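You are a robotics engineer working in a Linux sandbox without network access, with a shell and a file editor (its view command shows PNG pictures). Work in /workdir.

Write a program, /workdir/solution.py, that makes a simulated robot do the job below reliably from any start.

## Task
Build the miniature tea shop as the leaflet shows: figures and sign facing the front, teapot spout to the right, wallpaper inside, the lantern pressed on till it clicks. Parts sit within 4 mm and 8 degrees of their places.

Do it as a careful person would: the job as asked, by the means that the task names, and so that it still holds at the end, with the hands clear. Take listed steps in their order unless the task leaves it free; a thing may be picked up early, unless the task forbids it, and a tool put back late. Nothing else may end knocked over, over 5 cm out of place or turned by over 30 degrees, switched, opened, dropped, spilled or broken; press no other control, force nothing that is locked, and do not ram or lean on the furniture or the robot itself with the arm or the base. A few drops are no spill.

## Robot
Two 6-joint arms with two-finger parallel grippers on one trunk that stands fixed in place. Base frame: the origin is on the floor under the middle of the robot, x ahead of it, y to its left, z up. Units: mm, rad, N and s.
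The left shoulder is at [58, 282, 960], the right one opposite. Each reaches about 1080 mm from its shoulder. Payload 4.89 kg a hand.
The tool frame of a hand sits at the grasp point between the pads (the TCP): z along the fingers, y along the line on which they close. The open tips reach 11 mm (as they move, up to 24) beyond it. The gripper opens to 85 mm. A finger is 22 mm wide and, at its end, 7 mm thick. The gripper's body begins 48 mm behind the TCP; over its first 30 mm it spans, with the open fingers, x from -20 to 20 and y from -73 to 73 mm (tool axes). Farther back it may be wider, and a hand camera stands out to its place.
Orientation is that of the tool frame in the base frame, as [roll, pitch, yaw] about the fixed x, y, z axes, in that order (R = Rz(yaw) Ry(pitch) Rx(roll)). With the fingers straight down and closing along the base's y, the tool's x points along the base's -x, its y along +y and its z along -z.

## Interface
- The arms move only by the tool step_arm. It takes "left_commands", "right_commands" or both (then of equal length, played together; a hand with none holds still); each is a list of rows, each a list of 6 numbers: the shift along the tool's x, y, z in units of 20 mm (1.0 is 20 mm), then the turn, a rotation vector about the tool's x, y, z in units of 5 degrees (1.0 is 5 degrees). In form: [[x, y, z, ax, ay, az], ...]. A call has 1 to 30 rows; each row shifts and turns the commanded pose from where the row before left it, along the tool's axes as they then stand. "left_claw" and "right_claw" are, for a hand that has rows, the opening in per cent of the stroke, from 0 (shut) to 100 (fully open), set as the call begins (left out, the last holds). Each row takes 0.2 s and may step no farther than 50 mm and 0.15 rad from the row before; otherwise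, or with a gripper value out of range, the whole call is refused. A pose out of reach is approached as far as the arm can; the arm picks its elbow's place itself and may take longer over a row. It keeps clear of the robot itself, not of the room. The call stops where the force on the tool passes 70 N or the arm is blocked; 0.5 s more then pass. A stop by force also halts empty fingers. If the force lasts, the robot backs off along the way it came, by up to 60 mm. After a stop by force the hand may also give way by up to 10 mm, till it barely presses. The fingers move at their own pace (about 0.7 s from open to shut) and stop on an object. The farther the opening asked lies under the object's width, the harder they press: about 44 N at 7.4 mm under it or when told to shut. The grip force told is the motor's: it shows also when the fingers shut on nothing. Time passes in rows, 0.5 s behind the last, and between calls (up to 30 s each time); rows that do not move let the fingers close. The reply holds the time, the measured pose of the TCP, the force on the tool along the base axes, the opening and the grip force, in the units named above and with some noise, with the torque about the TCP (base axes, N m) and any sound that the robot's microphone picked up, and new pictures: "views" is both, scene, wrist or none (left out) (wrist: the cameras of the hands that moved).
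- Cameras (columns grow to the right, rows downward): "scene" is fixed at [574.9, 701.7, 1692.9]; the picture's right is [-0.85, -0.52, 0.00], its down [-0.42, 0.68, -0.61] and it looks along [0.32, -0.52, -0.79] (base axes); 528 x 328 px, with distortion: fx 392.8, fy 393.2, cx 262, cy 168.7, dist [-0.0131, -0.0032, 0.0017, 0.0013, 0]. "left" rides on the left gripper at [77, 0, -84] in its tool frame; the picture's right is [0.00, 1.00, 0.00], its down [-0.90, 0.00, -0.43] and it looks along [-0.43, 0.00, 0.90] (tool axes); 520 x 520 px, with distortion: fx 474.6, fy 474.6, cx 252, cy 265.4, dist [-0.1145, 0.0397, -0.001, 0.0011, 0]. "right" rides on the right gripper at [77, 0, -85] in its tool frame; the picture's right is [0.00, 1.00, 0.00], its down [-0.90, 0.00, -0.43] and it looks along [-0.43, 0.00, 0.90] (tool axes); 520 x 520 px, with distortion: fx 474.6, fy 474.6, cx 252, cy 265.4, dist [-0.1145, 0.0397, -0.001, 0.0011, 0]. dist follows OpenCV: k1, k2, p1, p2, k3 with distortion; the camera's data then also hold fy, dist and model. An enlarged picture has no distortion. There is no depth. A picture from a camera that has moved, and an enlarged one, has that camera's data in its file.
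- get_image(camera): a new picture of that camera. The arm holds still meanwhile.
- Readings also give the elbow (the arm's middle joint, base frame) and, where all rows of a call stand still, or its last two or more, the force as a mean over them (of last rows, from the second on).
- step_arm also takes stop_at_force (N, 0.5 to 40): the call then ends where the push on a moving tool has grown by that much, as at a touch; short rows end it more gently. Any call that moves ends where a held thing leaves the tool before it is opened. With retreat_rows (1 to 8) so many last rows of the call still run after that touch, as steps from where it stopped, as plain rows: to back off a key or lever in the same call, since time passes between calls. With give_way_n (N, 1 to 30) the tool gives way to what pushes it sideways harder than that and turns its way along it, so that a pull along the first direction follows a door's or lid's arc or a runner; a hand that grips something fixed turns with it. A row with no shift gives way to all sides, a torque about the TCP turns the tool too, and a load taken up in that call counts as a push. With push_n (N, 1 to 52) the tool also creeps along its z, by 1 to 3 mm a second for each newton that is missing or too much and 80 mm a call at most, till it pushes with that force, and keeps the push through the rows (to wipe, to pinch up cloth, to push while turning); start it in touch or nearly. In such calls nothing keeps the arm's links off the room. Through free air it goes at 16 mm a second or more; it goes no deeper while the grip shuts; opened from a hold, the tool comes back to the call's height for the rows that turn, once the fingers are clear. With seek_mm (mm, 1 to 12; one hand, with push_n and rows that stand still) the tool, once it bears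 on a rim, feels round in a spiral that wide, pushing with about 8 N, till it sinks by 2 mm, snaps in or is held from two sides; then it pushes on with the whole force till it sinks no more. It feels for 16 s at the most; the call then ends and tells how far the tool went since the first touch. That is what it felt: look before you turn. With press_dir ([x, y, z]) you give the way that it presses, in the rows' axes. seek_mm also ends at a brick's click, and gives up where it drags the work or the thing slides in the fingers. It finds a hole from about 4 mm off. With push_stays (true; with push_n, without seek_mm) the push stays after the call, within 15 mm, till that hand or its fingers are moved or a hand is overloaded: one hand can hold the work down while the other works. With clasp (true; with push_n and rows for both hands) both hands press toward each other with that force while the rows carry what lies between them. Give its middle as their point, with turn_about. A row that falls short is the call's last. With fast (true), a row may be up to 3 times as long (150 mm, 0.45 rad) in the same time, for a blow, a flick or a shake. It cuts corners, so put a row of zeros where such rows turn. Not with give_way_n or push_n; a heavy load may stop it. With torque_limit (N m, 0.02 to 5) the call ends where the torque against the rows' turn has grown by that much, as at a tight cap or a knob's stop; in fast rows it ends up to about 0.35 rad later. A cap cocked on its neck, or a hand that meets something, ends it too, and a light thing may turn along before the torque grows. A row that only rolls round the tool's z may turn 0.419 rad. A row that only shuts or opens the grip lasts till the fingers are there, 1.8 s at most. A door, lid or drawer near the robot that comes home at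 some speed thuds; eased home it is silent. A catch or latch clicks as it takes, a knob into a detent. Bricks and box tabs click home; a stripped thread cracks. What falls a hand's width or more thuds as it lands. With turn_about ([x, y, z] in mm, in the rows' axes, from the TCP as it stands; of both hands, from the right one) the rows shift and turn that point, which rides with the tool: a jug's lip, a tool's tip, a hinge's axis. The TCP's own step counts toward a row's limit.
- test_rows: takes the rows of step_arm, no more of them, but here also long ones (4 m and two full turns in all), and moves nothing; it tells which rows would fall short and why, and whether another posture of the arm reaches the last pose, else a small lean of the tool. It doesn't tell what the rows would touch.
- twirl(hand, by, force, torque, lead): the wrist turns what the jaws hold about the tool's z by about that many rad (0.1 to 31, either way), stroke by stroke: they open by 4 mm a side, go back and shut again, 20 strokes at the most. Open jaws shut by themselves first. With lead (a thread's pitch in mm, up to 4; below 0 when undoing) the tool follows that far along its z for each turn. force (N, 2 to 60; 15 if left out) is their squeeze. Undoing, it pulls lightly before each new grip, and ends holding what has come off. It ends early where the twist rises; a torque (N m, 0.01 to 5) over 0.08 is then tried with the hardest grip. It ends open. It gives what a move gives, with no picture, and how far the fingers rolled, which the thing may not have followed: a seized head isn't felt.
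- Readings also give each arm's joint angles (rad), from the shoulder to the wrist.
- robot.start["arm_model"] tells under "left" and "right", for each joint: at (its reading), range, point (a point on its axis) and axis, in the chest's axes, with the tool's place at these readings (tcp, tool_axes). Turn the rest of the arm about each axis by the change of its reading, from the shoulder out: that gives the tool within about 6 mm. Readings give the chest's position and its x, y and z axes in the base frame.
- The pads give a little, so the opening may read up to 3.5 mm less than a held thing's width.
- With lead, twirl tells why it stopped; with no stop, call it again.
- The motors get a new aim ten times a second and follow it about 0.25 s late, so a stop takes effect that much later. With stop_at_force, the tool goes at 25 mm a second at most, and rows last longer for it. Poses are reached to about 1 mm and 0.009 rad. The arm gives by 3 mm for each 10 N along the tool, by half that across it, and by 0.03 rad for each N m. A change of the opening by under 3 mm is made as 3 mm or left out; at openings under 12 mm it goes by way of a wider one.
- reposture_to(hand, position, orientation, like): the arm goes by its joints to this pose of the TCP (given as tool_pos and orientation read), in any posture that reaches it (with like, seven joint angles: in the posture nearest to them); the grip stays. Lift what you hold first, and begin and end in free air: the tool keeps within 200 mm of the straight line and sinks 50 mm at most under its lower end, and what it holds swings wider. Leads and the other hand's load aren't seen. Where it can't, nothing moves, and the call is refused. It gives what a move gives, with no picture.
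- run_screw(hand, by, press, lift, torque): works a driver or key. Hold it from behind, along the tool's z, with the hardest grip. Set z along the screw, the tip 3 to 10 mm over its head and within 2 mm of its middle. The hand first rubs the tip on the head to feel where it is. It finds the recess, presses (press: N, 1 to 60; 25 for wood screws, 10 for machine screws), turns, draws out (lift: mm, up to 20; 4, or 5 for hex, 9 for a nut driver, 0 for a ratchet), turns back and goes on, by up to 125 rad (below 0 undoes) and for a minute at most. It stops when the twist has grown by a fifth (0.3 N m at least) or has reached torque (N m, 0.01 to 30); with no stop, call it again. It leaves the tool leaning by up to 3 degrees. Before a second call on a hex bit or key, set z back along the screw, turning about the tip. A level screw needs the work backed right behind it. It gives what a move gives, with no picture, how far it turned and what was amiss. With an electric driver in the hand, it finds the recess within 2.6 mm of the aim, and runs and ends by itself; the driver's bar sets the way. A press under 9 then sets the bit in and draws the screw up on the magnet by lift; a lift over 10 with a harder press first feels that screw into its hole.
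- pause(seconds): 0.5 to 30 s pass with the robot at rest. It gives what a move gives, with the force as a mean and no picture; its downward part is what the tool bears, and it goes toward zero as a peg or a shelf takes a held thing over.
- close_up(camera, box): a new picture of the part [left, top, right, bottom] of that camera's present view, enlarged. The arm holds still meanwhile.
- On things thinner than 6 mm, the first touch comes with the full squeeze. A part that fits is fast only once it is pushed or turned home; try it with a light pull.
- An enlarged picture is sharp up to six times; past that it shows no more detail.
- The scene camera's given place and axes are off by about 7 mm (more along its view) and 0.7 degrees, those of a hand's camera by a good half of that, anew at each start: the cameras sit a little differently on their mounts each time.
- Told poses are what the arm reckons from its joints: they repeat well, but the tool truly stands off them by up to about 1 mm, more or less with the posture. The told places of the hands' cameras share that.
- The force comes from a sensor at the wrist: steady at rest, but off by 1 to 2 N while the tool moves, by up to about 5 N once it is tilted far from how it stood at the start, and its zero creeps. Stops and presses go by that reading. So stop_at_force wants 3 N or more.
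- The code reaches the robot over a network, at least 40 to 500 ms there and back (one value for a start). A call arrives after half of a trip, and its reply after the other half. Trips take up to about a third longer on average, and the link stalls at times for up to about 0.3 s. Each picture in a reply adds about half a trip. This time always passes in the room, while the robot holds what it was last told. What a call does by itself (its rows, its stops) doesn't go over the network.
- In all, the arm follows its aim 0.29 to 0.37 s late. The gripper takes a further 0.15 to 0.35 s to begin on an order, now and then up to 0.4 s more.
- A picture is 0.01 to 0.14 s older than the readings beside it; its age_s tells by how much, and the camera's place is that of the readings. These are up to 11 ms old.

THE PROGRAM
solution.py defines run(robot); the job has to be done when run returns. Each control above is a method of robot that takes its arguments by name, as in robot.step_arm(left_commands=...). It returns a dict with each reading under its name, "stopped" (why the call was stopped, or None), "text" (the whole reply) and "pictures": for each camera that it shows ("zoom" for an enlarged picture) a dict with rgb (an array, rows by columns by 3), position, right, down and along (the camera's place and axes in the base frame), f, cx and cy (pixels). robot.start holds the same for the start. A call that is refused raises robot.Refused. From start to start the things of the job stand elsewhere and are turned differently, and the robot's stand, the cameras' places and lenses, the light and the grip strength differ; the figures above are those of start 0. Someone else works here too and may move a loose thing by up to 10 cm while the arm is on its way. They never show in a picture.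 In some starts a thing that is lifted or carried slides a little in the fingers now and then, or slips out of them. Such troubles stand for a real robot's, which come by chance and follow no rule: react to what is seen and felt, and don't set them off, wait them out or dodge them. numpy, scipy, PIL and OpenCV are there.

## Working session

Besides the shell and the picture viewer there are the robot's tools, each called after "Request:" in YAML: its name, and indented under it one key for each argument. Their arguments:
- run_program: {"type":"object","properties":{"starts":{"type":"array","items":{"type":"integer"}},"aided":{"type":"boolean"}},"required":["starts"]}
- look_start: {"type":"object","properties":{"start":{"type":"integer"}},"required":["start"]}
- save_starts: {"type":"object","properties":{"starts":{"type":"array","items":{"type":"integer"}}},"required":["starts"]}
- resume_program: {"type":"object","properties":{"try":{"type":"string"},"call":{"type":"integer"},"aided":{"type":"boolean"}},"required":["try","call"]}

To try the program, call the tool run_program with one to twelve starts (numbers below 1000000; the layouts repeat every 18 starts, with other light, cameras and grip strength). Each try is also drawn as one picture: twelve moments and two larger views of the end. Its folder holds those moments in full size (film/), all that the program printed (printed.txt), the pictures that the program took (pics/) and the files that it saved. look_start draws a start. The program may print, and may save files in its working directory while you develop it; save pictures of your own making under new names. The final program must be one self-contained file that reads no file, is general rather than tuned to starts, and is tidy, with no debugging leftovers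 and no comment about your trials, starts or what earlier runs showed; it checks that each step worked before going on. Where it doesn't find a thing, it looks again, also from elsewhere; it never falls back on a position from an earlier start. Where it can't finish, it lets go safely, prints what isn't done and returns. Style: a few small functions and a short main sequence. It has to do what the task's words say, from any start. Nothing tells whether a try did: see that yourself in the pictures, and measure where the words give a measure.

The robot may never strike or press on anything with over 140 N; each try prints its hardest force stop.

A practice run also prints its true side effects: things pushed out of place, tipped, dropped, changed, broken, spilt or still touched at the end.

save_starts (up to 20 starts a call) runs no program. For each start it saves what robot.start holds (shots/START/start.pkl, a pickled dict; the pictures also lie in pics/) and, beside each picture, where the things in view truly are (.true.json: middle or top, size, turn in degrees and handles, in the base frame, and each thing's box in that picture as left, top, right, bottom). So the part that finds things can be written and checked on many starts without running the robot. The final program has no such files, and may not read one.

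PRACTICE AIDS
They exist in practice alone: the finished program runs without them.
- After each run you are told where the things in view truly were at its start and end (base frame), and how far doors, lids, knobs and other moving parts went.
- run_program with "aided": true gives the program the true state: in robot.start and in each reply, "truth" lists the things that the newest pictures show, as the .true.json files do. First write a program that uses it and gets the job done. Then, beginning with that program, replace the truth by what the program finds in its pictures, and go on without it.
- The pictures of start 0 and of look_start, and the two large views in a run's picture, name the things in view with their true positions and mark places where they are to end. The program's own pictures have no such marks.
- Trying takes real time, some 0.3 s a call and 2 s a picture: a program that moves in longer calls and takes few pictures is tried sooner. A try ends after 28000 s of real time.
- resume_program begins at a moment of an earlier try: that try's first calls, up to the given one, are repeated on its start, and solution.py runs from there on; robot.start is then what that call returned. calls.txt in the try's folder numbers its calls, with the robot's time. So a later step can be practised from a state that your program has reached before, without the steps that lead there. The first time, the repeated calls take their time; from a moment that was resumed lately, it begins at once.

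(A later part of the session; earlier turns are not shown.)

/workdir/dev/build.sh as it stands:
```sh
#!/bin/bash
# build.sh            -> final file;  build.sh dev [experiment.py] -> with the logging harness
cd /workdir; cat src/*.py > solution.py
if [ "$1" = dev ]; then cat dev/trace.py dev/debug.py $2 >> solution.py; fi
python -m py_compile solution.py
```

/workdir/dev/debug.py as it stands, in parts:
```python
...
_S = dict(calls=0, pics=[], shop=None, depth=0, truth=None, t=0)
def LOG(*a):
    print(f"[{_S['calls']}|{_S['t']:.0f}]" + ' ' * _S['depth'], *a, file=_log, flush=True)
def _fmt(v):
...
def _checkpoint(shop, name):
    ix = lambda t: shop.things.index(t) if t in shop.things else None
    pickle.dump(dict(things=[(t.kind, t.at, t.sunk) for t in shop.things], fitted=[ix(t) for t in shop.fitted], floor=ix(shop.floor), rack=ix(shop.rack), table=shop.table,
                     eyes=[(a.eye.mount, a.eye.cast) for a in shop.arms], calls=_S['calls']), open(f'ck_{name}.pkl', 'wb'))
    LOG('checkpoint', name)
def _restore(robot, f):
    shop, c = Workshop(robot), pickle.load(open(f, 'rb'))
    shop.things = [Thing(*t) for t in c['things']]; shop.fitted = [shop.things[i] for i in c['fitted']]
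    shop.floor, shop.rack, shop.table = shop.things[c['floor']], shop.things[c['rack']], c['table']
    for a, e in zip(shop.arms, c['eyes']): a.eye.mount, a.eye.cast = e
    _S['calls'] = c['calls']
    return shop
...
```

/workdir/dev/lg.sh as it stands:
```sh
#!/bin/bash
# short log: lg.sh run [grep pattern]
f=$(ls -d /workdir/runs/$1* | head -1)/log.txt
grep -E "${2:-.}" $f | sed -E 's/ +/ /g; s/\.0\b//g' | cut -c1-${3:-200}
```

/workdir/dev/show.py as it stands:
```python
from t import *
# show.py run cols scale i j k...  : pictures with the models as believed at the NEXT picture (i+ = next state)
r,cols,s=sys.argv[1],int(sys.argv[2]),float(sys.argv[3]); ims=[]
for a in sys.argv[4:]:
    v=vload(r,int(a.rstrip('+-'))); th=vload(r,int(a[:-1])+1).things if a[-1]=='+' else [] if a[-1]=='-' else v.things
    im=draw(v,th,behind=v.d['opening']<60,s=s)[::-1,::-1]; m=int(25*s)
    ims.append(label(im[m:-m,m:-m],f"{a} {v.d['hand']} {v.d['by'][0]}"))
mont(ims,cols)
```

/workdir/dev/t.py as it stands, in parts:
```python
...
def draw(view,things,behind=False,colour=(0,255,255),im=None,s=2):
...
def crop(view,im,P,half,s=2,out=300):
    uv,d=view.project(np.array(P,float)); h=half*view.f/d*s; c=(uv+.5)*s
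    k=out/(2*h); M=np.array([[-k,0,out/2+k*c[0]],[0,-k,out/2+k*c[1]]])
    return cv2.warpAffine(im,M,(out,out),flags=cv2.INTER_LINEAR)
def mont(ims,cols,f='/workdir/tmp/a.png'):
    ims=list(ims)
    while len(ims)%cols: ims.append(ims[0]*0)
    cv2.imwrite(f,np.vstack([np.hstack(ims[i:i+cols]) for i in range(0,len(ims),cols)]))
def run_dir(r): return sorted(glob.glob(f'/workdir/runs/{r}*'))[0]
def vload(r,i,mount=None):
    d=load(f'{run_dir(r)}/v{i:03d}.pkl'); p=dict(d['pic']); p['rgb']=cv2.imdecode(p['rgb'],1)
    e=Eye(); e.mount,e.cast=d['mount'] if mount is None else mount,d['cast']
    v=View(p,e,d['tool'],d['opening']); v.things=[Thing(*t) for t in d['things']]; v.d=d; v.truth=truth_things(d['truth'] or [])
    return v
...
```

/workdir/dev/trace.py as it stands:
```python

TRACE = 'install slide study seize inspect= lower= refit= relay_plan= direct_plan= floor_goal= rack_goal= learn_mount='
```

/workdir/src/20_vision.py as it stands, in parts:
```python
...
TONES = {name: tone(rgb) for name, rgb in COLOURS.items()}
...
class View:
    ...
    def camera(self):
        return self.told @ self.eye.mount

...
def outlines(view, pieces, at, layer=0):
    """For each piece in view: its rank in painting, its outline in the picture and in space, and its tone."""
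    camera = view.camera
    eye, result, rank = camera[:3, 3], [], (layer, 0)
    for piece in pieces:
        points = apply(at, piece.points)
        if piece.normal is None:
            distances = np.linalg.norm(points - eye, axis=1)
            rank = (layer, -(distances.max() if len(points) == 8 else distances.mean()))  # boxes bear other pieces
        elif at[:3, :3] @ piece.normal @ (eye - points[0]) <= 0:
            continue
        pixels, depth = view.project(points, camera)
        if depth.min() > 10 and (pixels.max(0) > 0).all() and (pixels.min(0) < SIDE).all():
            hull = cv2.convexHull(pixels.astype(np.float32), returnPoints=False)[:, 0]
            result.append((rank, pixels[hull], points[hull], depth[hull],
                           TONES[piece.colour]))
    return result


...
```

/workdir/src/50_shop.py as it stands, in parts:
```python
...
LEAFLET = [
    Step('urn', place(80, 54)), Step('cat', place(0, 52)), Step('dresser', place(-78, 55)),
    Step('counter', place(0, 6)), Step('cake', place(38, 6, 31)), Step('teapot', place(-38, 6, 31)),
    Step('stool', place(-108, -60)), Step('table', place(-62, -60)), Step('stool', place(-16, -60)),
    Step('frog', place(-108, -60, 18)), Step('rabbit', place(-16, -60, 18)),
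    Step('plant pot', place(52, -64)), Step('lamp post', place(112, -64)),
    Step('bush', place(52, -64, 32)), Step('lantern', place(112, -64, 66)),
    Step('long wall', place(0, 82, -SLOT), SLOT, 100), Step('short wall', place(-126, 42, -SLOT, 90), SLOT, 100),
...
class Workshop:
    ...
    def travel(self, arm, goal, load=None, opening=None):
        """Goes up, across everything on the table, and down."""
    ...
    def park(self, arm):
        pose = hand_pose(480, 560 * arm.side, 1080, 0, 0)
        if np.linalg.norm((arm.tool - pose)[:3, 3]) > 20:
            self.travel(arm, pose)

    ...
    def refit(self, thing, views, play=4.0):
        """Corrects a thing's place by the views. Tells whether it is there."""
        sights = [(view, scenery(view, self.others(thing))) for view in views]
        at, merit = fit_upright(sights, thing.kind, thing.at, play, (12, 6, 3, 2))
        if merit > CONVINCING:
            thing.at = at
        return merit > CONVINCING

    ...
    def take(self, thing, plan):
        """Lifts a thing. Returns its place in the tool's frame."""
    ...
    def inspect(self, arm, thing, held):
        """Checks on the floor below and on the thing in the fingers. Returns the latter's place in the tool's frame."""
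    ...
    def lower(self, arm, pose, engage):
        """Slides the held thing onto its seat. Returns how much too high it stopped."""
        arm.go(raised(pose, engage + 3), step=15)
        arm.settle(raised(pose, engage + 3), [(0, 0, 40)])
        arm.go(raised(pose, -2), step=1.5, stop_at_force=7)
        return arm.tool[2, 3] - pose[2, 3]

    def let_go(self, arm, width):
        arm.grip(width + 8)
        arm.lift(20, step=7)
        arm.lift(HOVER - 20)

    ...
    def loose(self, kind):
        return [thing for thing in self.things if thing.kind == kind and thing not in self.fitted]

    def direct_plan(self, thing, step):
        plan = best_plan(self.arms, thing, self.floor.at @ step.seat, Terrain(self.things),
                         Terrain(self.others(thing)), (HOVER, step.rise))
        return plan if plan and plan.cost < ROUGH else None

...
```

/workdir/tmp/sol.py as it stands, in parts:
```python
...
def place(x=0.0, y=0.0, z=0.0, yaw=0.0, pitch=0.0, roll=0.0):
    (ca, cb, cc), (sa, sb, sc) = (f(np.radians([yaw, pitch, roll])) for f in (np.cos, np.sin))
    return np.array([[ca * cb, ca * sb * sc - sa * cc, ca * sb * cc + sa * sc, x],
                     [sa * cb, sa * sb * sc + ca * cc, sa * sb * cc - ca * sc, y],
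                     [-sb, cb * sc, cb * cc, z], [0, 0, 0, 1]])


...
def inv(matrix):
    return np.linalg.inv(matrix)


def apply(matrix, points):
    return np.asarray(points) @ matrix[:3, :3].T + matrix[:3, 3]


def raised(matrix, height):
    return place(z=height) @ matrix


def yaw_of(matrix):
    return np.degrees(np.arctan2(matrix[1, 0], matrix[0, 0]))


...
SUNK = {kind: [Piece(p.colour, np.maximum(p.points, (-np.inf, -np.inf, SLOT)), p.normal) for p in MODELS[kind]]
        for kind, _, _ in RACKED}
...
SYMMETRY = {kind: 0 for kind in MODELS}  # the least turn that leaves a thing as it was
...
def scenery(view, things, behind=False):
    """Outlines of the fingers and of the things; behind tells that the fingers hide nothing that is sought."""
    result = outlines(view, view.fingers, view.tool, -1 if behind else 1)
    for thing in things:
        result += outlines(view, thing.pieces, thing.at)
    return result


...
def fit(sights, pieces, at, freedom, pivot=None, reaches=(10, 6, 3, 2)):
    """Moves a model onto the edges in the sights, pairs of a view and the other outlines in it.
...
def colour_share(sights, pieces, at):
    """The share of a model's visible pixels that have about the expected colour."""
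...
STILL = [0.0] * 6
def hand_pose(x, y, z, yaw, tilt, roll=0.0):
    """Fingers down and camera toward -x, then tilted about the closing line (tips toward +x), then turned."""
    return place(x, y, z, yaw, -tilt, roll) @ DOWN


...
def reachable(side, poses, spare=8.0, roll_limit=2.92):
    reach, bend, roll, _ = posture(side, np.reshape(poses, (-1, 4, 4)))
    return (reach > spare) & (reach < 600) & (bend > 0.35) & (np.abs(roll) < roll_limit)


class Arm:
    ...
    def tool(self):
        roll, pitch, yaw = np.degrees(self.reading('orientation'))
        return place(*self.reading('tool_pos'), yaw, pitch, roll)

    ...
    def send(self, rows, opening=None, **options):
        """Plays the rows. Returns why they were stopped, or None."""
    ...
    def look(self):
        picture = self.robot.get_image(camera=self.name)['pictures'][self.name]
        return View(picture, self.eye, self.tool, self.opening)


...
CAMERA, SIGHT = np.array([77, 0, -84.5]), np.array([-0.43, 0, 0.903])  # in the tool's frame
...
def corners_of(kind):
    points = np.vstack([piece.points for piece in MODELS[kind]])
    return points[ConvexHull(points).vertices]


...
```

View /workdir/runs/014_start31/film.png

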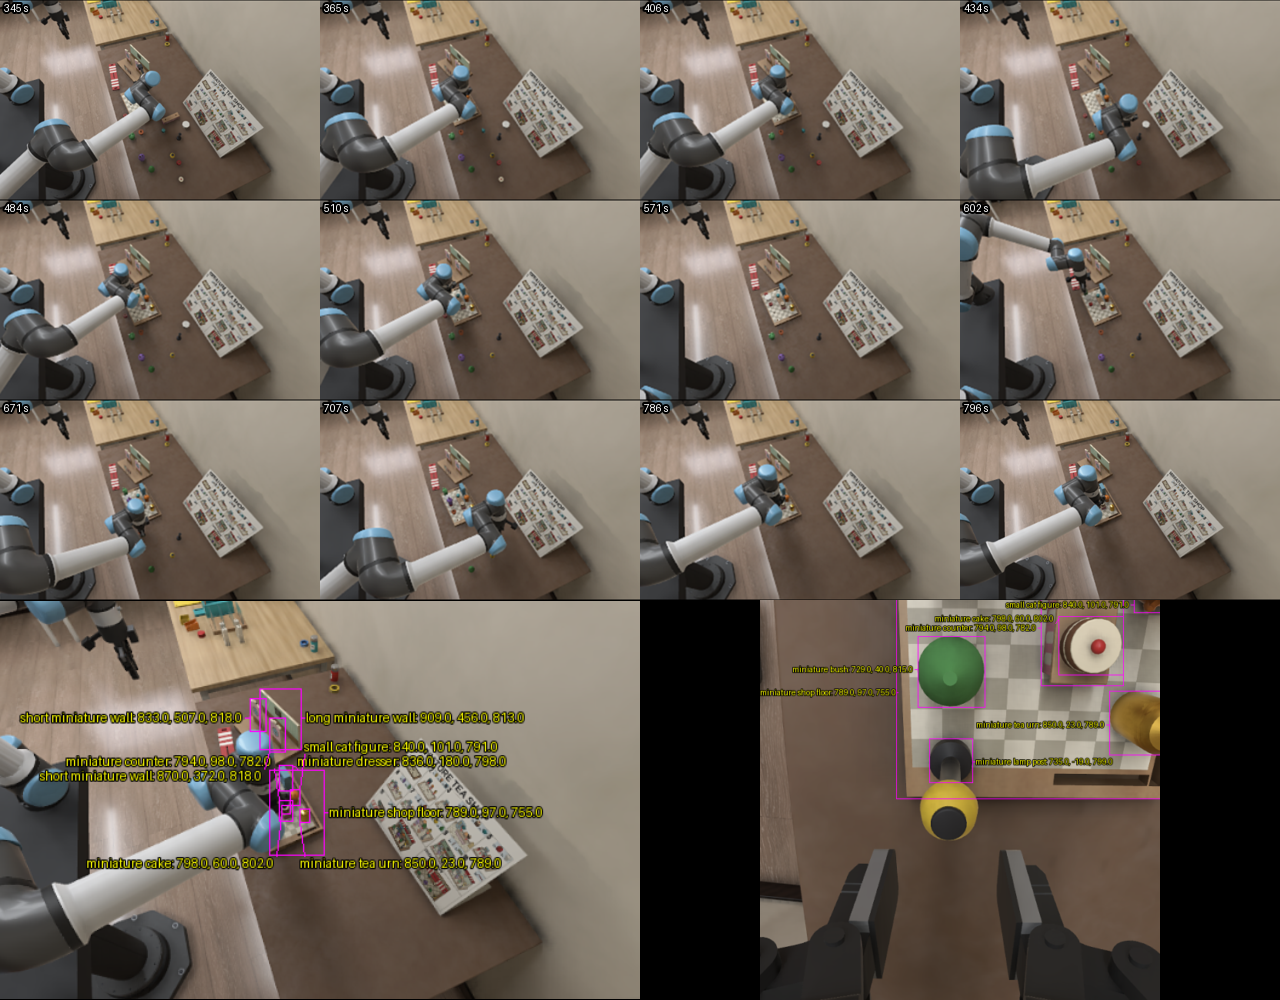

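```bash
cd /workdir/dev && python show.py 015 2 1.3 4 4- && ls ../runs/012_start31/ck* && bash lg.sh 012 'checkpoint|slide|floor_goal|mounts' 300
```

```text
../runs/012_start31/ck_0.pkl
../runs/012_start31/ck_1.pkl
../runs/012_start31/ck_2.pkl
../runs/012_start31/ck_3.pkl
../runs/012_start31/ck_s.pkl
[39|102] checkpoint s
[39|102] mounts [0.23, -0.36, -0.03, -0.18, 0.2, -0.61] [-4.01, -1.65, -3.77, 0.06, 0.3, -0.88]
[39|102] floor_goal = (787.3,97.3,762,-85.2)
[39|102] slide floor(857.3,112.3,762,-85.2) floor(857.3,112.3,762,-85.2) (787.3,97.3,762,-85.2)
[58|163] pic v017 left slide
[58|163] checkpoint 0
[84|211] checkpoint 1
[118|279] checkpoint 2
[152|345] checkpoint 3
 _checkpoint(shop, len(shop.fitted)); return _install(shop, step)
```

View /workdir/tmp/a.png

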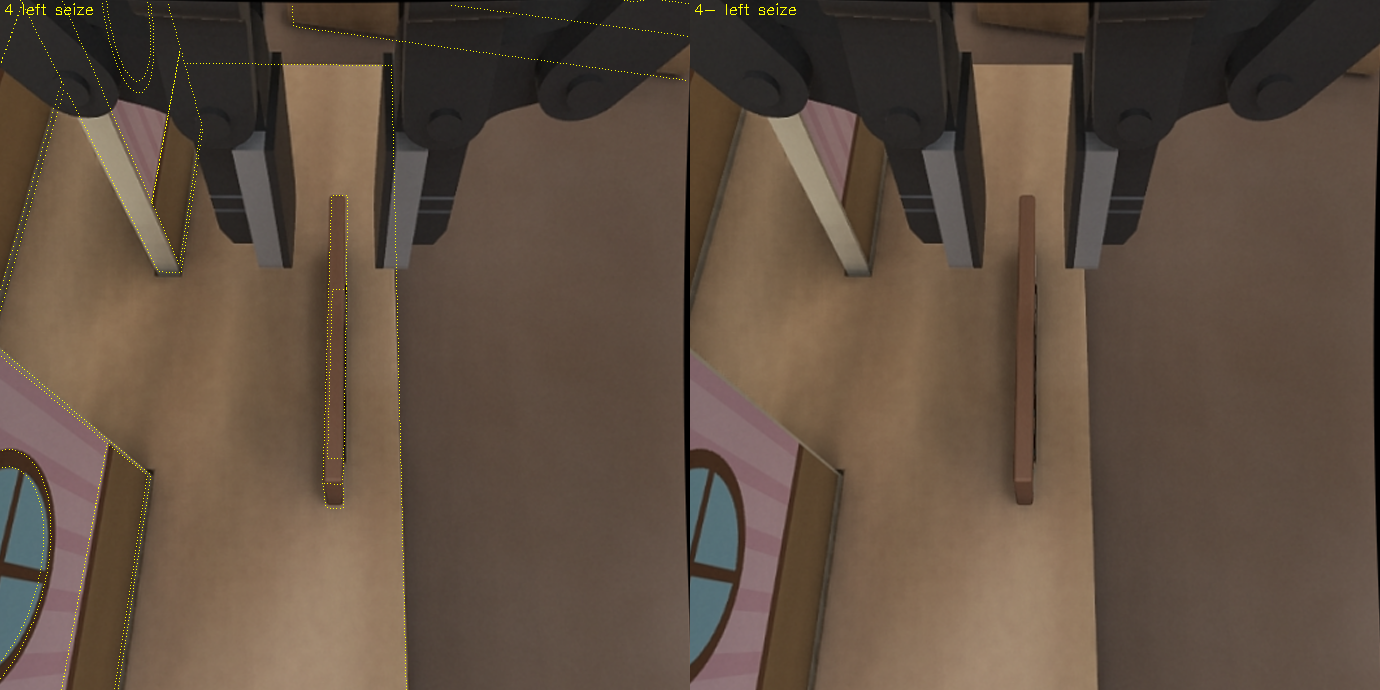

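```bash
cd /workdir && python - <<'E'
import re
p='src/20_vision.py'; s=open(p).read()
s=s.replace("""    eye, result, rank = camera[:3, 3], [], (layer, 0)
""","""    eye, result, rank, top = camera[:3, 3], [], (layer, 0), np.inf
""")
s=s.replace("""            rank = (layer, -(distances.max() if len(points) == 8 else distances.mean()))  # boxes bear other pieces
""","""            own = (layer, -(distances.max() if len(points) == 8 else distances.mean()))  # boxes bear other pieces
            rank, top = max(own, rank) if points[:, 2].min() > top - 2 else own, points[:, 2].max()
""")
s=s.replace("""            result.append((rank, pixels[hull], points[hull], depth[hull],
                           TONES[piece.colour]))""","""            result.append((rank, pixels[hull], points[hull], depth[hull], TONES[piece.colour]))""")
open(p,'w').write(s)
p='src/50_shop.py'; s=open(p).read()
s=s.replace("place(52, -64, 32)","place(52, -64, 31)")
open(p,'w').write(s)
E
cat > tmp/x.py <<'E'
def zoom(robot, arm, P, half, name):
    v = arm.look(); pic = _S['pic']
    loc = (np.asarray(P) - v.camera[:3, 3]) @ v.camera[:3, :3]
    u, w = loc[:2] / loc[2] * pic['f'] + (pic['cx'], pic['cy']); h = half * pic['f'] / loc[2]
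    box = [float(np.clip(x, 0, 519)) for x in (u - h, w - h, u + h, w + h)]
    try:
        z = robot.close_up(camera=arm.name, box=box)['pictures']['zoom']
        cv2.imwrite(f'z_{name}.png', z['rgb'][::-1, ::-1, ::-1]); pickle.dump(z, open(f'z_{name}.pkl', 'wb'))
    except Exception as e: LOG('zoom', e)
def experiment(robot):
    shop = _restore(robot, '/workdir/runs/012_start31/ck_0.pkl')
    for n, step in enumerate(LEAFLET[15:]):
        thing = shop.loose(step.kind)[0]
        plan = shop.direct_plan(thing, step); a = plan.arm; b = shop.right if a is shop.left else shop.left
        seat = inv(shop.floor.at) @ plan.goal
        held = shop.take(thing, plan)
        shop.travel(a, raised(plan.goal @ inv(held), 35), thing)
        floor, held = shop.inspect(a, thing, held)
        if n in (0, 2, 3):
            P = apply(thing.at, (34 if n == 2 else 120, 0, 0)) if n != 2 else thing.at[:3, 3]
            pose = hand_pose(*P, 125, -42) @ place(*-(CAMERA + 330 * SIGHT))
            LOG('reach', reachable(b.side, pose))
            if reachable(b.side, pose)[0]:
                shop.travel(b, pose); zoom(robot, b, P, 45, str(n)); shop.park(b)
        pose = floor @ seat @ inv(held)
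        e = shop.lower(a, pose, step.engage)
        if e > 3:
            a.send([STILL] * 3, push_n=12, seek_mm=4); a.aim = a.tool
            LOG('after seek', _fmt(inv(pose) @ a.tool))
        thing.at, thing.sunk = a.tool @ held, thing.kind in SUNK
        shop.let_go(a, plan.width)
        thing.at = shop.floor.at @ seat
        shop.refit(thing, [a.look()]); shop.fitted.append(thing)
        _checkpoint(shop, f'w{n}')
E
bash dev/build.sh dev tmp/x.py; cd dev; python - <<'E'
from t import *
for y in (110,125,140,155):
  print(y,[bool(reachable(-1,hand_pose(880,-10,790,y,t)@place(*-(CAMERA+330*SIGHT)))[0]) for t in (-42,-28,-12,0)], (hand_pose(880,-10,790,y,-42)@place(*-(CAMERA+330*SIGHT)))[:3,3])
E
```

```text
110 [False, False, False, False] [847.64  78.92 992.08]
125 [False, False, False, False] [825.73  67.51 992.08]
140 [True, True, False, False] [807.51  50.82 992.08]
155 [True, True, False, False] [794.24  29.99 992.08]
```

```bash
cd /workdir/dev; python - <<'E'
from t import *
for y in (0,20,40,60):
  print(y,[bool(reachable(-1,hand_pose(880,-10,790,y,t)@place(*-(CAMERA+330*SIGHT)))[0]) for t in (12,28,35,42)], (hand_pose(880,-10,790,y,35)@place(*-(CAMERA+330*SIGHT)))[:3,3])
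E
cd ..; sed -i 's/hand_pose(\*P, 125, -42)/hand_pose(*P, 35, 35)/' tmp/x.py; bash dev/build.sh dev tmp/x.py
```

```text
0 [True, True, True, True] [704.38 -10.   927.66]
20 [True, True, True, True] [714.98 -70.06 927.66]
40 [True, True, True, True] [ 745.47 -122.88  927.66]
60 [True, True, True, True] [ 792.19 -162.09  927.66]
```

Request:
resume_program:
  try: "012_start31"
  call: 58
  aided: true

```text
start 31: the program ran to its end; ended at 351 s after 94 calls; force stops 0; side effects: none; picture: runs/016_start31/film.png
truly, at the start (base frame, mm): miniature shop floor middle [857.0, 111.0, 755.0], turned -85.0 degrees; miniature dresser middle [980.0, -302.0, 776.0], turned 123.0 degrees; miniature counter middle [937.0, -82.0, 760.0], turned -176.0 degrees; miniature tea urn middle [805.0, -209.0, 767.0], turned -108.0 degrees; miniature teapot middle [864.0, -141.0, 753.0], turned -94.0 degrees; miniature cake middle [842.0, -433.0, 749.0], turned 69.0 degrees; miniature table middle [1005.0, -162.0, 758.0], turned -85.0 degrees; miniature stool middle [670.0, 49.0, 753.0], turned 25.0 degrees; miniature stool middle [870.0, -350.0, 753.0], turned 172.0 degrees; miniature plant pot middle [730.0, -103.0, 760.0], turned -115.0 degrees; miniature bush middle [715.0, -327.0, 762.0], turned -65.0 degrees; miniature lamp post middle [933.0, -219.0, 777.0], turned 1.0 degrees; small cat figure middle [720.0, -172.0, 769.0], turned -73.0 degrees; small frog figure middle [670.0, -113.0, 768.0], turned -171.0 degrees; small rabbit figure middle [685.0, -254.0, 775.0], turned -170.0 degrees; long miniature wall middle [909.0, 456.0, 813.0], turned -74.0 degrees
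truly, at the end (base frame, mm): miniature shop floor middle [789.0, 97.0, 755.0], turned -85.0 degrees; miniature dresser middle [980.0, -302.0, 776.0], turned 123.0 degrees; miniature counter middle [937.0, -82.0, 760.0], turned -176.0 degrees; miniature tea urn middle [805.0, -209.0, 767.0], turned -108.0 degrees; miniature teapot middle [864.0, -141.0, 753.0], turned -94.0 degrees; miniature cake middle [842.0, -433.0, 749.0], turned 69.0 degrees; miniature table middle [1005.0, -162.0, 758.0], turned -85.0 degrees; miniature stool middle [670.0, 49.0, 753.0], turned 25.0 degrees; miniature stool middle [870.0, -350.0, 753.0], turned 172.0 degrees; miniature plant pot middle [730.0, -103.0, 760.0], turned -115.0 degrees; miniature bush middle [715.0, -327.0, 762.0], turned -65.0 degrees; miniature lamp post middle [933.0, -219.0, 777.0], turned 1.0 degrees; small cat figure middle [720.0, -172.0, 769.0], turned -73.0 degrees; small frog figure middle [670.0, -113.0, 768.0], turned -171.0 degrees; small rabbit figure middle [685.0, -254.0, 775.0], turned -170.0 degrees; long miniature wall middle [870.0, 104.0, 811.0], turned -85.0 degrees
or _run)(_Robot(robot))
         ~~~~~~~~~~~~~~~~~~~~~~~~~~~~~~~~~~~~~^^^^^^^^^^^^^^^
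  File "solution.py", line 1310, in experiment
    held = shop.take(thing, plan)
  File "solution.py", line 1019, in take
    self.seize(thing, plan)
    ~~~~~~~~~~^^^^^^^^^^^^^
  File "solution.py", line 1240, in g
    try: r = f(*a, **k)
             ~^^^^^^^^^
  File "solution.py", line 1006, in seize
    raise Trouble(f'the {thing.kind} is not where it was')
<run_path>.Trouble: the sign is not where it was
```

```bash
cd /workdir; bash dev/lg.sh 016 . 420 | grep -v 'pic v' | head -60; cd dev; python - <<'E'
from t import *
ims=[cv2.imread(f) for f in sorted(glob.glob(run_dir('016')+'/z_*.png'))]
print([i.shape for i in ims]); mont([cv2.resize(i,(520,520)) for i in ims],3)
E
```

```text
[58|0] direct_plan long wall(908.2,456.5,750,-74.3) long wall = Plan(0.1 left w8 yaw180 tilt-12 x0 ->(869.8,105.4,750,-84.6))
[58|0] seize long wall(908.2,456.5,750,-74.3) Plan(0.1 left w8 yaw180 tilt-12 x0 ->(869.8,105.4,750,-84.6))
[61|172] refit long wall(909.4,456.9,750,-73.8) [V] = True
[65|178] ~ left {'left_claw': 0} pos [909.4, 456.7, 874.5] F [0.7, -1.4, -0.3] T [0.13, 0.15, -0.08] open 7.9 
[70|186] inspect left long wall(870.4,104.7,786.3,-84.5) (-27.2,-0.6,121.5,-0.3) = [(788.8,97,762.3,-84.5),(-27.2,-0.6,121.5,-0.3)]
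[70|186] reach [ True]
[79|204] ~ left {'stop_at_force': 7} pos [870.3, 105.1, 883.3] F [0.6, 0.9, 0.3] T [-0.01, 0.03, -0.05] open 7.9 stopped in row 9 (left hand): the force on the tool changed by as much as was asked; the commanded pose now lies on the row's line, as far along as the tool got
[79|204] lower left (870.2,104.5,874.7,-84.8) 12.00 = 8.59
[80|214] ~ left {'push_n': 12, 'seek_mm': 4} pos [870.8, 104.5, 872.4] F [-0.2, 0, 0.9] T [0.31, 0.01, 0] open 7.9 the left tool went since the first touch: [0.4, -0.9, -10.5] | stopped in row 3 (left hand): it sank and bears again, or is held from two sides; the commanded pose is now the measured one
[80|214] after seek (-0.5,-0.6,2.3,0.1)
[84|218] refit long wall(870.8,105.5,750,-84.6) [V] = True
[84|218] checkpoint w0
[84|218] direct_plan short wall(831.5,507.7,750,-74.3) short wall = Plan(0 left w8 yaw0 tilt0 x-0 ->(818.1,227.1,750,5.4))
[84|218] seize short wall(831.5,507.7,750,-74.3) Plan(0 left w8 yaw0 tilt0 x-0 ->(818.1,227.1,750,5.4))
[86|225] refit short wall(831.8,507.7,750,-73.8) [V] = True
[90|232] ~ left {'left_claw': 0} pos [831.8, 507.6, 880] F [-0.2, -0.9, -0.1] T [0.12, -0.07, 0] open 7.9 
[93|234] ~ left {} pos [831.7, 507.6, 940.6] F [-0.1, -0.3, -0.8] T [0.03, -0.01, -0.01] open 0 stopped in row 3 (left hand): the held thing left the tool; the commanded pose is now the measured one
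[95|240] inspect left short wall(818,227.1,785.9,5.2) (-0.3,-0.5,130,179.5) = [(790,97,762.3,-84.6),(-0.3,-0.5,130,179.5)]
[97|244] ~ left {'stop_at_force': 7} pos [820.2, 226.5, 879.3] F [0, -0.8, -0.3] T [0.11, 0, 0.01] open 0 
[97|244] lower left (819.6,226.7,880.3,-175.1) 12.00 = -1.03
[101|249] refit short wall(818.1,227.1,750,5.4) [V] = False
[101|249] checkpoint w1
[101|249] direct_plan short wall(869.3,372.9,750,-74.3) short wall = Plan(0.1 left w8 yaw0 tilt-12 x-0 ->(841.9,-23.8,750,-174.6))
[101|249] seize short wall(869.3,372.9,750,-74.3) Plan(0.1 left w8 yaw0 tilt-12 x-0 ->(841.9,-23.8,750,-174.6))
[103|253] refit short wall(870.2,372.7,750,-73.8) [V] = True
[106|259] ~ left {'left_claw': 0} pos [870.4, 372.9, 880.9] F [0.2, -0.3, -0.2] T [0.05, 0.02, 0.01] open 7.9 
[111|267] inspect left short wall(842.7,-24.2,785.6,-174.4) (-27.1,-0,128.1,179.1) = [(787.7,97.7,762.4,-84.6),(-27.1,-0,128.1,179.1)]
[111|267] reach [ True]
[120|285] ~ left {'stop_at_force': 7} pos [841.7, -23.4, 893.1] F [0.6, -1.2, 1] T [0.11, 0.07, 0.04] open 7.9 stopped in row 7 (left hand): the force on the tool changed by as much as was asked; the commanded pose now lies on the row's line, as far along as the tool got
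[120|285] lower left (841.6,-23.7,881.3,4.6) 12.00 = 11.81
[121|292] ~ left {'push_n': 12, 'seek_mm': 4} pos [846.6, -23, 879.6] F [-0.1, -1, 1.7] T [0.15, 0.07, 0.04] open 7.9 the left tool went since the first touch: [4.4, 0.4, -13.2] | stopped in row 3 (left hand): it sank and bears again, or is held from two sides; the commanded pose is now the measured one
[121|292] after seek (4.6,-0.3,2.7,-0.7)
[125|296] refit short wall(842.1,-24,750,-174.7) [V] = True
[125|296] checkpoint w2
[125|296] direct_plan awning(680.1,424.4,740,83.8) awning = Plan(0 left w52 yaw0 tilt0 x-0 ->(830,101.6,876,-84.6))
[125|296] seize awning(680.1,424.4,740,83.8) Plan(0 left w52 yaw0 tilt0 x-0 ->(830,101.6,876,-84.6))
[128|307] refit awning(680.4,425.7,740,84.2) [V] = True
[134|316] ~ left {'left_claw': 0} pos [680.5, 425.2, 762.2] F [-0.6, -0.5, 0] T [0.02, -0.07, -0.05] open 51.8 
[140|327] inspect left awning(829.2,101.6,911.5,-84.5) (-0.4,-0.4,22.2,179.9) = [(788.2,97.3,762.2,-84.6),(-0.4,-0.4,22.2,179.9)]
[140|327] reach [ True]
[146|341] ~ left {'stop_at_force': 7} pos [830.3, 101.4, 897.6] F [-0.2, -0.1, 1.7] T [-0.28, 0.03, -0.01] open 51.8 
[146|341] lower left (830.2,101.7,898.4,95.3) 10 = -0.81
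[150|346] refit awning(830,101.6,876,-84.6) [V] = False
[150|346] checkpoint w3
[150|346] direct_plan sign(792.6,424.1,750,-74.3) sign = Plan(0 left w5 yaw0 tilt0 x-0 ->(830,101.6,874,-84.6))
[150|346] seize sign(792.6,424.1,750,-74.3) Plan(0 left w5 yaw0 tilt0 x-0 ->(830,101.6,874,-84.6))
[152|351] refit sign(792.6,424.1,750,-74.3) [V] = False
[152|351] !! TROUBLE the sign is not where it was
[152|351] Traceback (most recent call last):
 File "solution.py", line 1291, in run
 try: (globals().get('experiment') or _run)(_Robot(robot))
 ~~~~~~~~~~~~~~~~~~~~~~~~~~~~~~~~~~~~~^^^^^^^^^^^^^^^
 File "solution.py", line 1310, in experiment
 held = shop.take(thing, plan)
 File "solution.py", line 1019, in take
 self.seize(thing, plan)
 ~~~~~~~~~~^^^^^^^^^^^^^
 File "solution.py", line 1240, in g
 try: r = f(*a, **k)
 ~^^^^^^^^^
[(520, 520, 3), (520, 520, 3), (520, 520, 3)]
```

View /workdir/tmp/a.png

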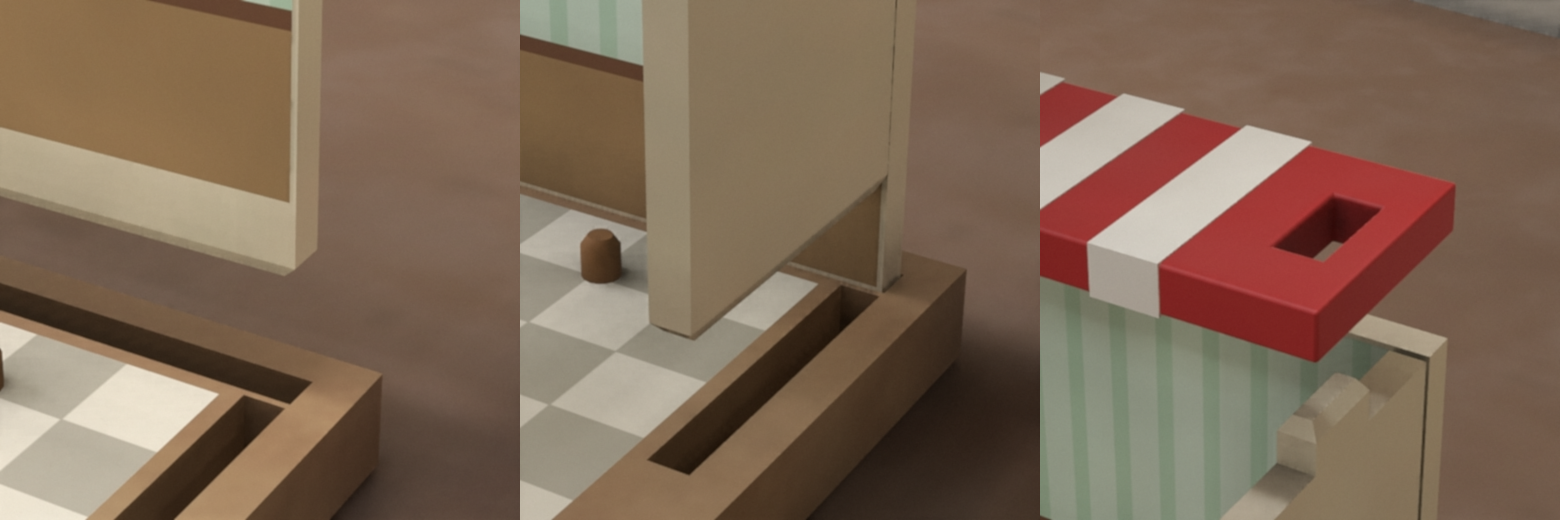

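```bash
cd /workdir; sed -n '86,96p' runs/016_start31/calls.txt | cut -c1-250; cat runs/016_start31/printed.txt | head -20; bash dev/lg.sh 016 'pic v' | tr '\n' ' '; cd dev; python show.py 016 4 .75 5- 6- 7- 9- 14- 17- 18 18-
```

```text
86 225.2 s get_image
87 226.4 s step_arm
88 228.8 s step_arm
89 229.9 s step_arm
90 231.6 s step_arm
91 231.6 s get_image
92 233.3 s step_arm
93 234.4 s step_arm
94 239.6 s step_arm
95 239.6 s get_image
96 241.0 s step_arm
or _run)(_Robot(robot))
         ~~~~~~~~~~~~~~~~~~~~~~~~~~~~~~~~~~~~~^^^^^^^^^^^^^^^
  File "solution.py", line 1310, in experiment
    held = shop.take(thing, plan)
  File "solution.py", line 1019, in take
    self.seize(thing, plan)
    ~~~~~~~~~~^^^^^^^^^^^^^
  File "solution.py", line 1240, in g
    try: r = f(*a, **k)
             ~^^^^^^^^^
  File "solution.py", line 1006, in seize
    raise Trouble(f'the {thing.kind} is not where it was')
<run_path>.Trouble: the sign is not where it was

[61|172] pic v000 left seize [66|178] pic v001 left take [70|186] pic v002 left inspect [72|192] pic v003 right zoom [84|218] pic v004 left experiment [86|225] pic v005 left seize [91|232] pic v006 left take [95|240] pic v007 left inspect [101|249] pic v008 left experiment [103|253] pic v009 left seize [107|259] pic v010 left take [111|267] pic v011 left inspect [113|273] pic v012 right zoom [125|296] pic v013 left experiment [128|307] pic v014 left seize [135|316] pic v015 left take [140|327] pic v016 left inspect [142|332] pic v017 right zoom [150|346] pic v018 left experiment [152|351] pic v019 left seize 
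```

View /workdir/runs/016_start31/film.png

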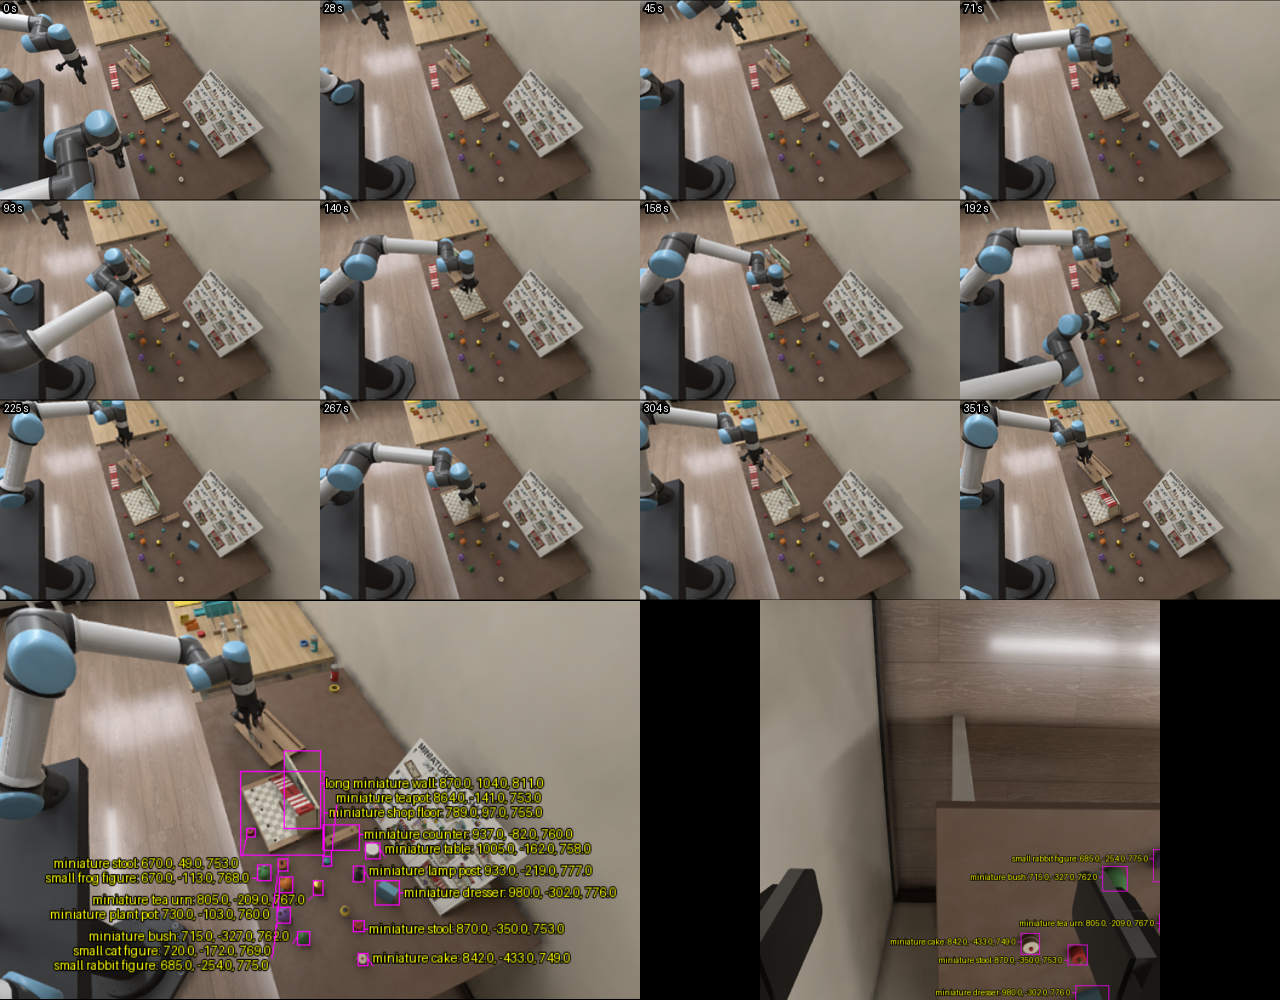

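```bash
cd /workdir/dev; python show.py 016 4 .75 5- 6- 9- 14- 19- 19 11 2; grep -o '"side effects.*' ../runs/016_start31/*.json 2>/dev/null | head -2; python - <<'E'
from t import *
for i in (5,9,14,19):
    v=vload('016',i); print(i,[(t['name'],t['centre'],t.get('yaw')) for t in v.d['truth'] if 'wall' in t['name'] or 'sign' in t['name']])
E
```

```text
5 [('long miniature wall', [870.0, 104.0, 811.0], -85.0)]
9 [('long miniature wall', [870.0, 104.0, 811.0], -85.0)]
14 [('long miniature wall', [870.0, 104.0, 811.0], -85.0)]
19 [('long miniature wall', [870.0, 104.0, 811.0], -85.0)]
```

View /workdir/tmp/a.png

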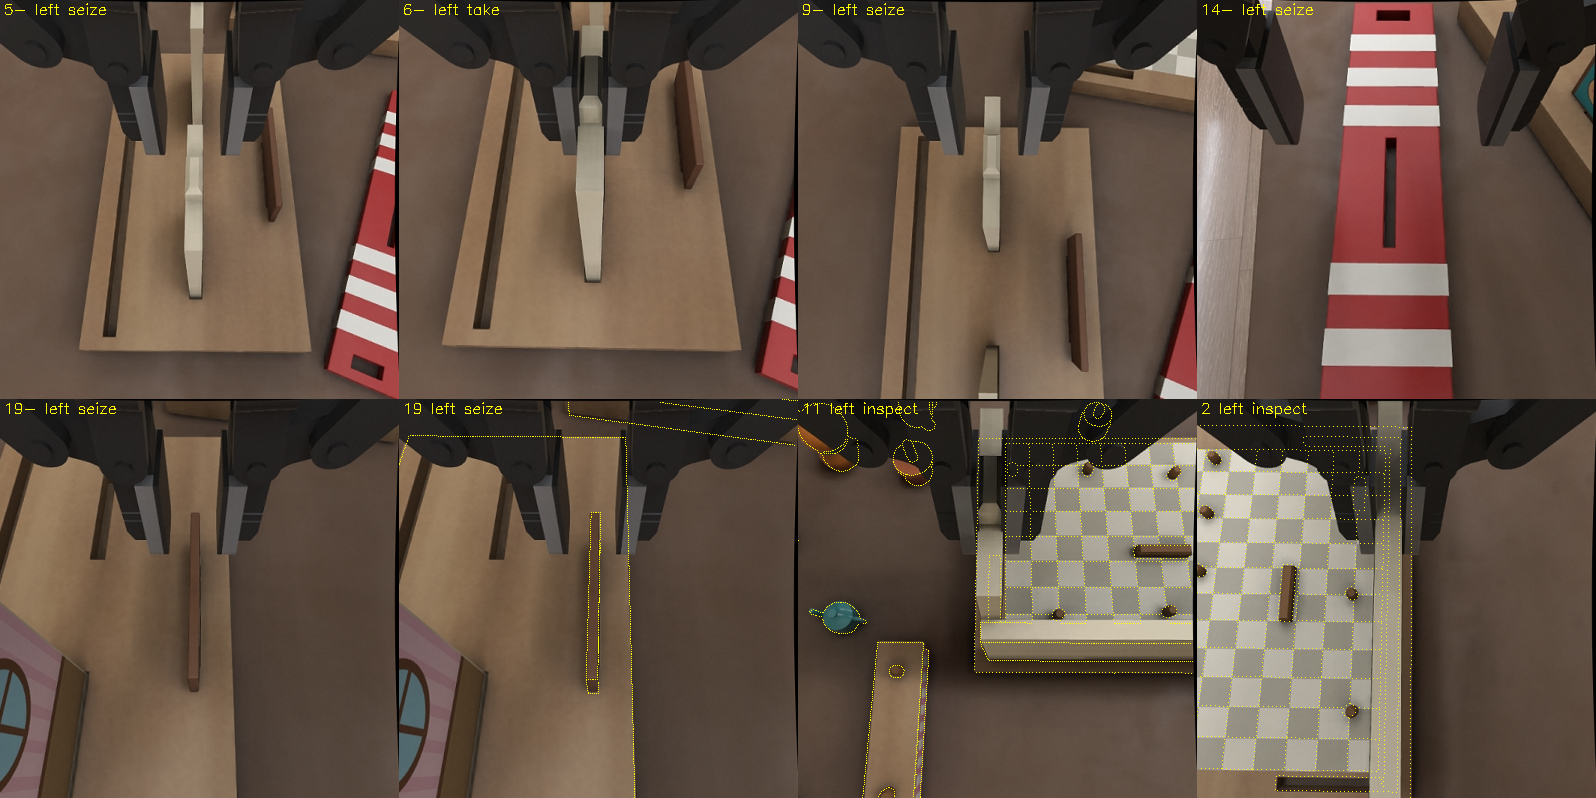

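```bash
cd /workdir
cd dev; cat > t9.py <<'E'
from t import *
for r in sys.argv[1:]:
  n=len(glob.glob(run_dir(r)+'/v*.pkl'))
  for i in range(n):
    v=vload(r,i)
    if v.d['by'][0] not in ('seize','carry','experiment'): continue
    tip=apply(v.tool,(0,0,15))-(0,0,60)
    t=min(v.things,key=lambda t:np.linalg.norm((t.at[:3,3]+(0,0,.6*sol.corners_of(t.kind)[:,2].max())-tip)))
    s=[(v,scenery(v,[o for o in v.things if o is not t]))]
    turn=0 if SYMMETRY[t.kind]==0 else 6
    at,share,count=fit(s,t.pieces,t.at,(4,4,0,0,0,turn),reaches=(12,6,3,2))
    print(r,i,v.d['by'][0][:3],t.kind,f'{share:.2f} {count} c{colour_share(s,t.pieces,at):.2f}',end=' | ')
  print()
E
python t9.py 012 014 016
```

```text
012 16 sei floor 0.99 1159 c0.69 | 012 18 sei urn 0.65 77 c0.66 | 012 21 car urn 0.57 69 c0.58 | 012 25 sei cat 0.49 95 c0.82 | 012 28 car cat 0.57 114 c0.79 | 012 32 sei dresser 1.00 183 c0.86 | 012 35 car dresser 0.97 179 c0.94 | 
014 0 sei counter 0.86 358 c0.53 | 014 3 car counter 0.86 343 c0.70 | 014 4 sei cake 0.71 127 c0.71 | 014 7 car cake 0.67 116 c0.79 | 014 11 sei teapot 0.78 81 c0.72 | 014 14 car teapot 0.88 97 c0.74 | 014 15 sei stool 0.77 135 c0.83 | 014 18 car stool 0.64 112 c0.78 | 014 19 sei table 0.85 150 c0.73 | 014 22 car table 0.70 76 c0.86 | 014 23 sei stool 0.77 141 c0.76 | 014 26 car stool 0.67 109 c0.71 | 014 30 sei frog 0.37 95 c0.77 | 014 33 car frog 0.39 95 c0.75 | 014 37 sei rabbit 0.54 126 c0.84 | 014 40 car rabbit 0.60 142 c0.82 | 014 41 sei plant pot 0.86 162 c0.78 | 014 44 car plant pot 0.91 172 c0.67 | 014 45 sei lamp post 0.62 60 c0.75 | 014 48 car lamp post 0.81 80 c0.84 | 014 49 sei bush 0.90 112 c0.90 | 014 52 car bush 0.94 117 c0.93 | 014 53 sei lantern 0.75 104 c0.73 | 014 56 car lantern 0.82 114 c0.82 | 
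016 0 sei long wall 1.00 428 c0.86 | 016 4 exp long wall 0.80 278 c0.72 | 016 5 sei short wall 0.74 153 c0.86 | 016 8 exp short wall 0.18 38 c0.18 | 016 9 sei short wall 0.84 154 c0.75 | 016 13 exp short wall 0.76 158 c0.68 | 016 14 sei awning 0.90 1037 c0.80 | 016 18 exp awning 0.12 137 c0.40 | 016 19 sei sign 0.41 89 c0.48 | 
```

```bash
cd /workdir/dev; cat > t10.py <<'E'
from t import *
# t10.py kind half run:i,j,k ... : joint fit, zoomed overlays
kind,half=sys.argv[1],float(sys.argv[2]); ims=[]
for a in sys.argv[3:]:
    r,ix=a.split(':'); vs=[vload(r,int(i)) for i in ix.split(',')]
    c=[t for t in vs[-1].things if t.kind==kind]; t=min(c,key=lambda t:np.linalg.norm(t.at[:2,3]-vs[-1].tool[:2,3]))
    s=[(v,scenery(v,[o for o in vs[-1].things if o is not t])) for v in vs]
    at,share,count=fit(s,t.pieces,t.at,(4,4,0,0,0,6*(SYMMETRY[kind]>0))); t.at=at; print(a,at[:2,3],round(yaw_of(at),1),round(share,2))
    P=apply(at,(0,0,.5*corners_of(kind)[:,2].max()))
    for v in vs:
        ims.append(crop(v,draw(v,[t],s=4),P,half,4,390))
mont(ims,4)
E
python t10.py frog 36 014:27,28,29,30; cp ../tmp/a.png ../tmp/b1.png;  python t10.py rabbit 42 014:34,35,36,37; cp ../tmp/a.png ../tmp/b2.png; python t10.py cat 38 012:22,23,24,25; python -c "
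import cv2,numpy as np
cv2.imwrite('../tmp/a.png',np.vstack([cv2.imread('../tmp/'+f) for f in ('b1.png','b2.png','a.png')]))"
```

```text
014:27,28,29,30 [ 669.7  -112.75] -169.4 0.37
014:34,35,36,37 [ 685.42 -253.27] -168.9 0.63
012:22,23,24,25 [ 720.63 -171.86] -72.6 0.49
```

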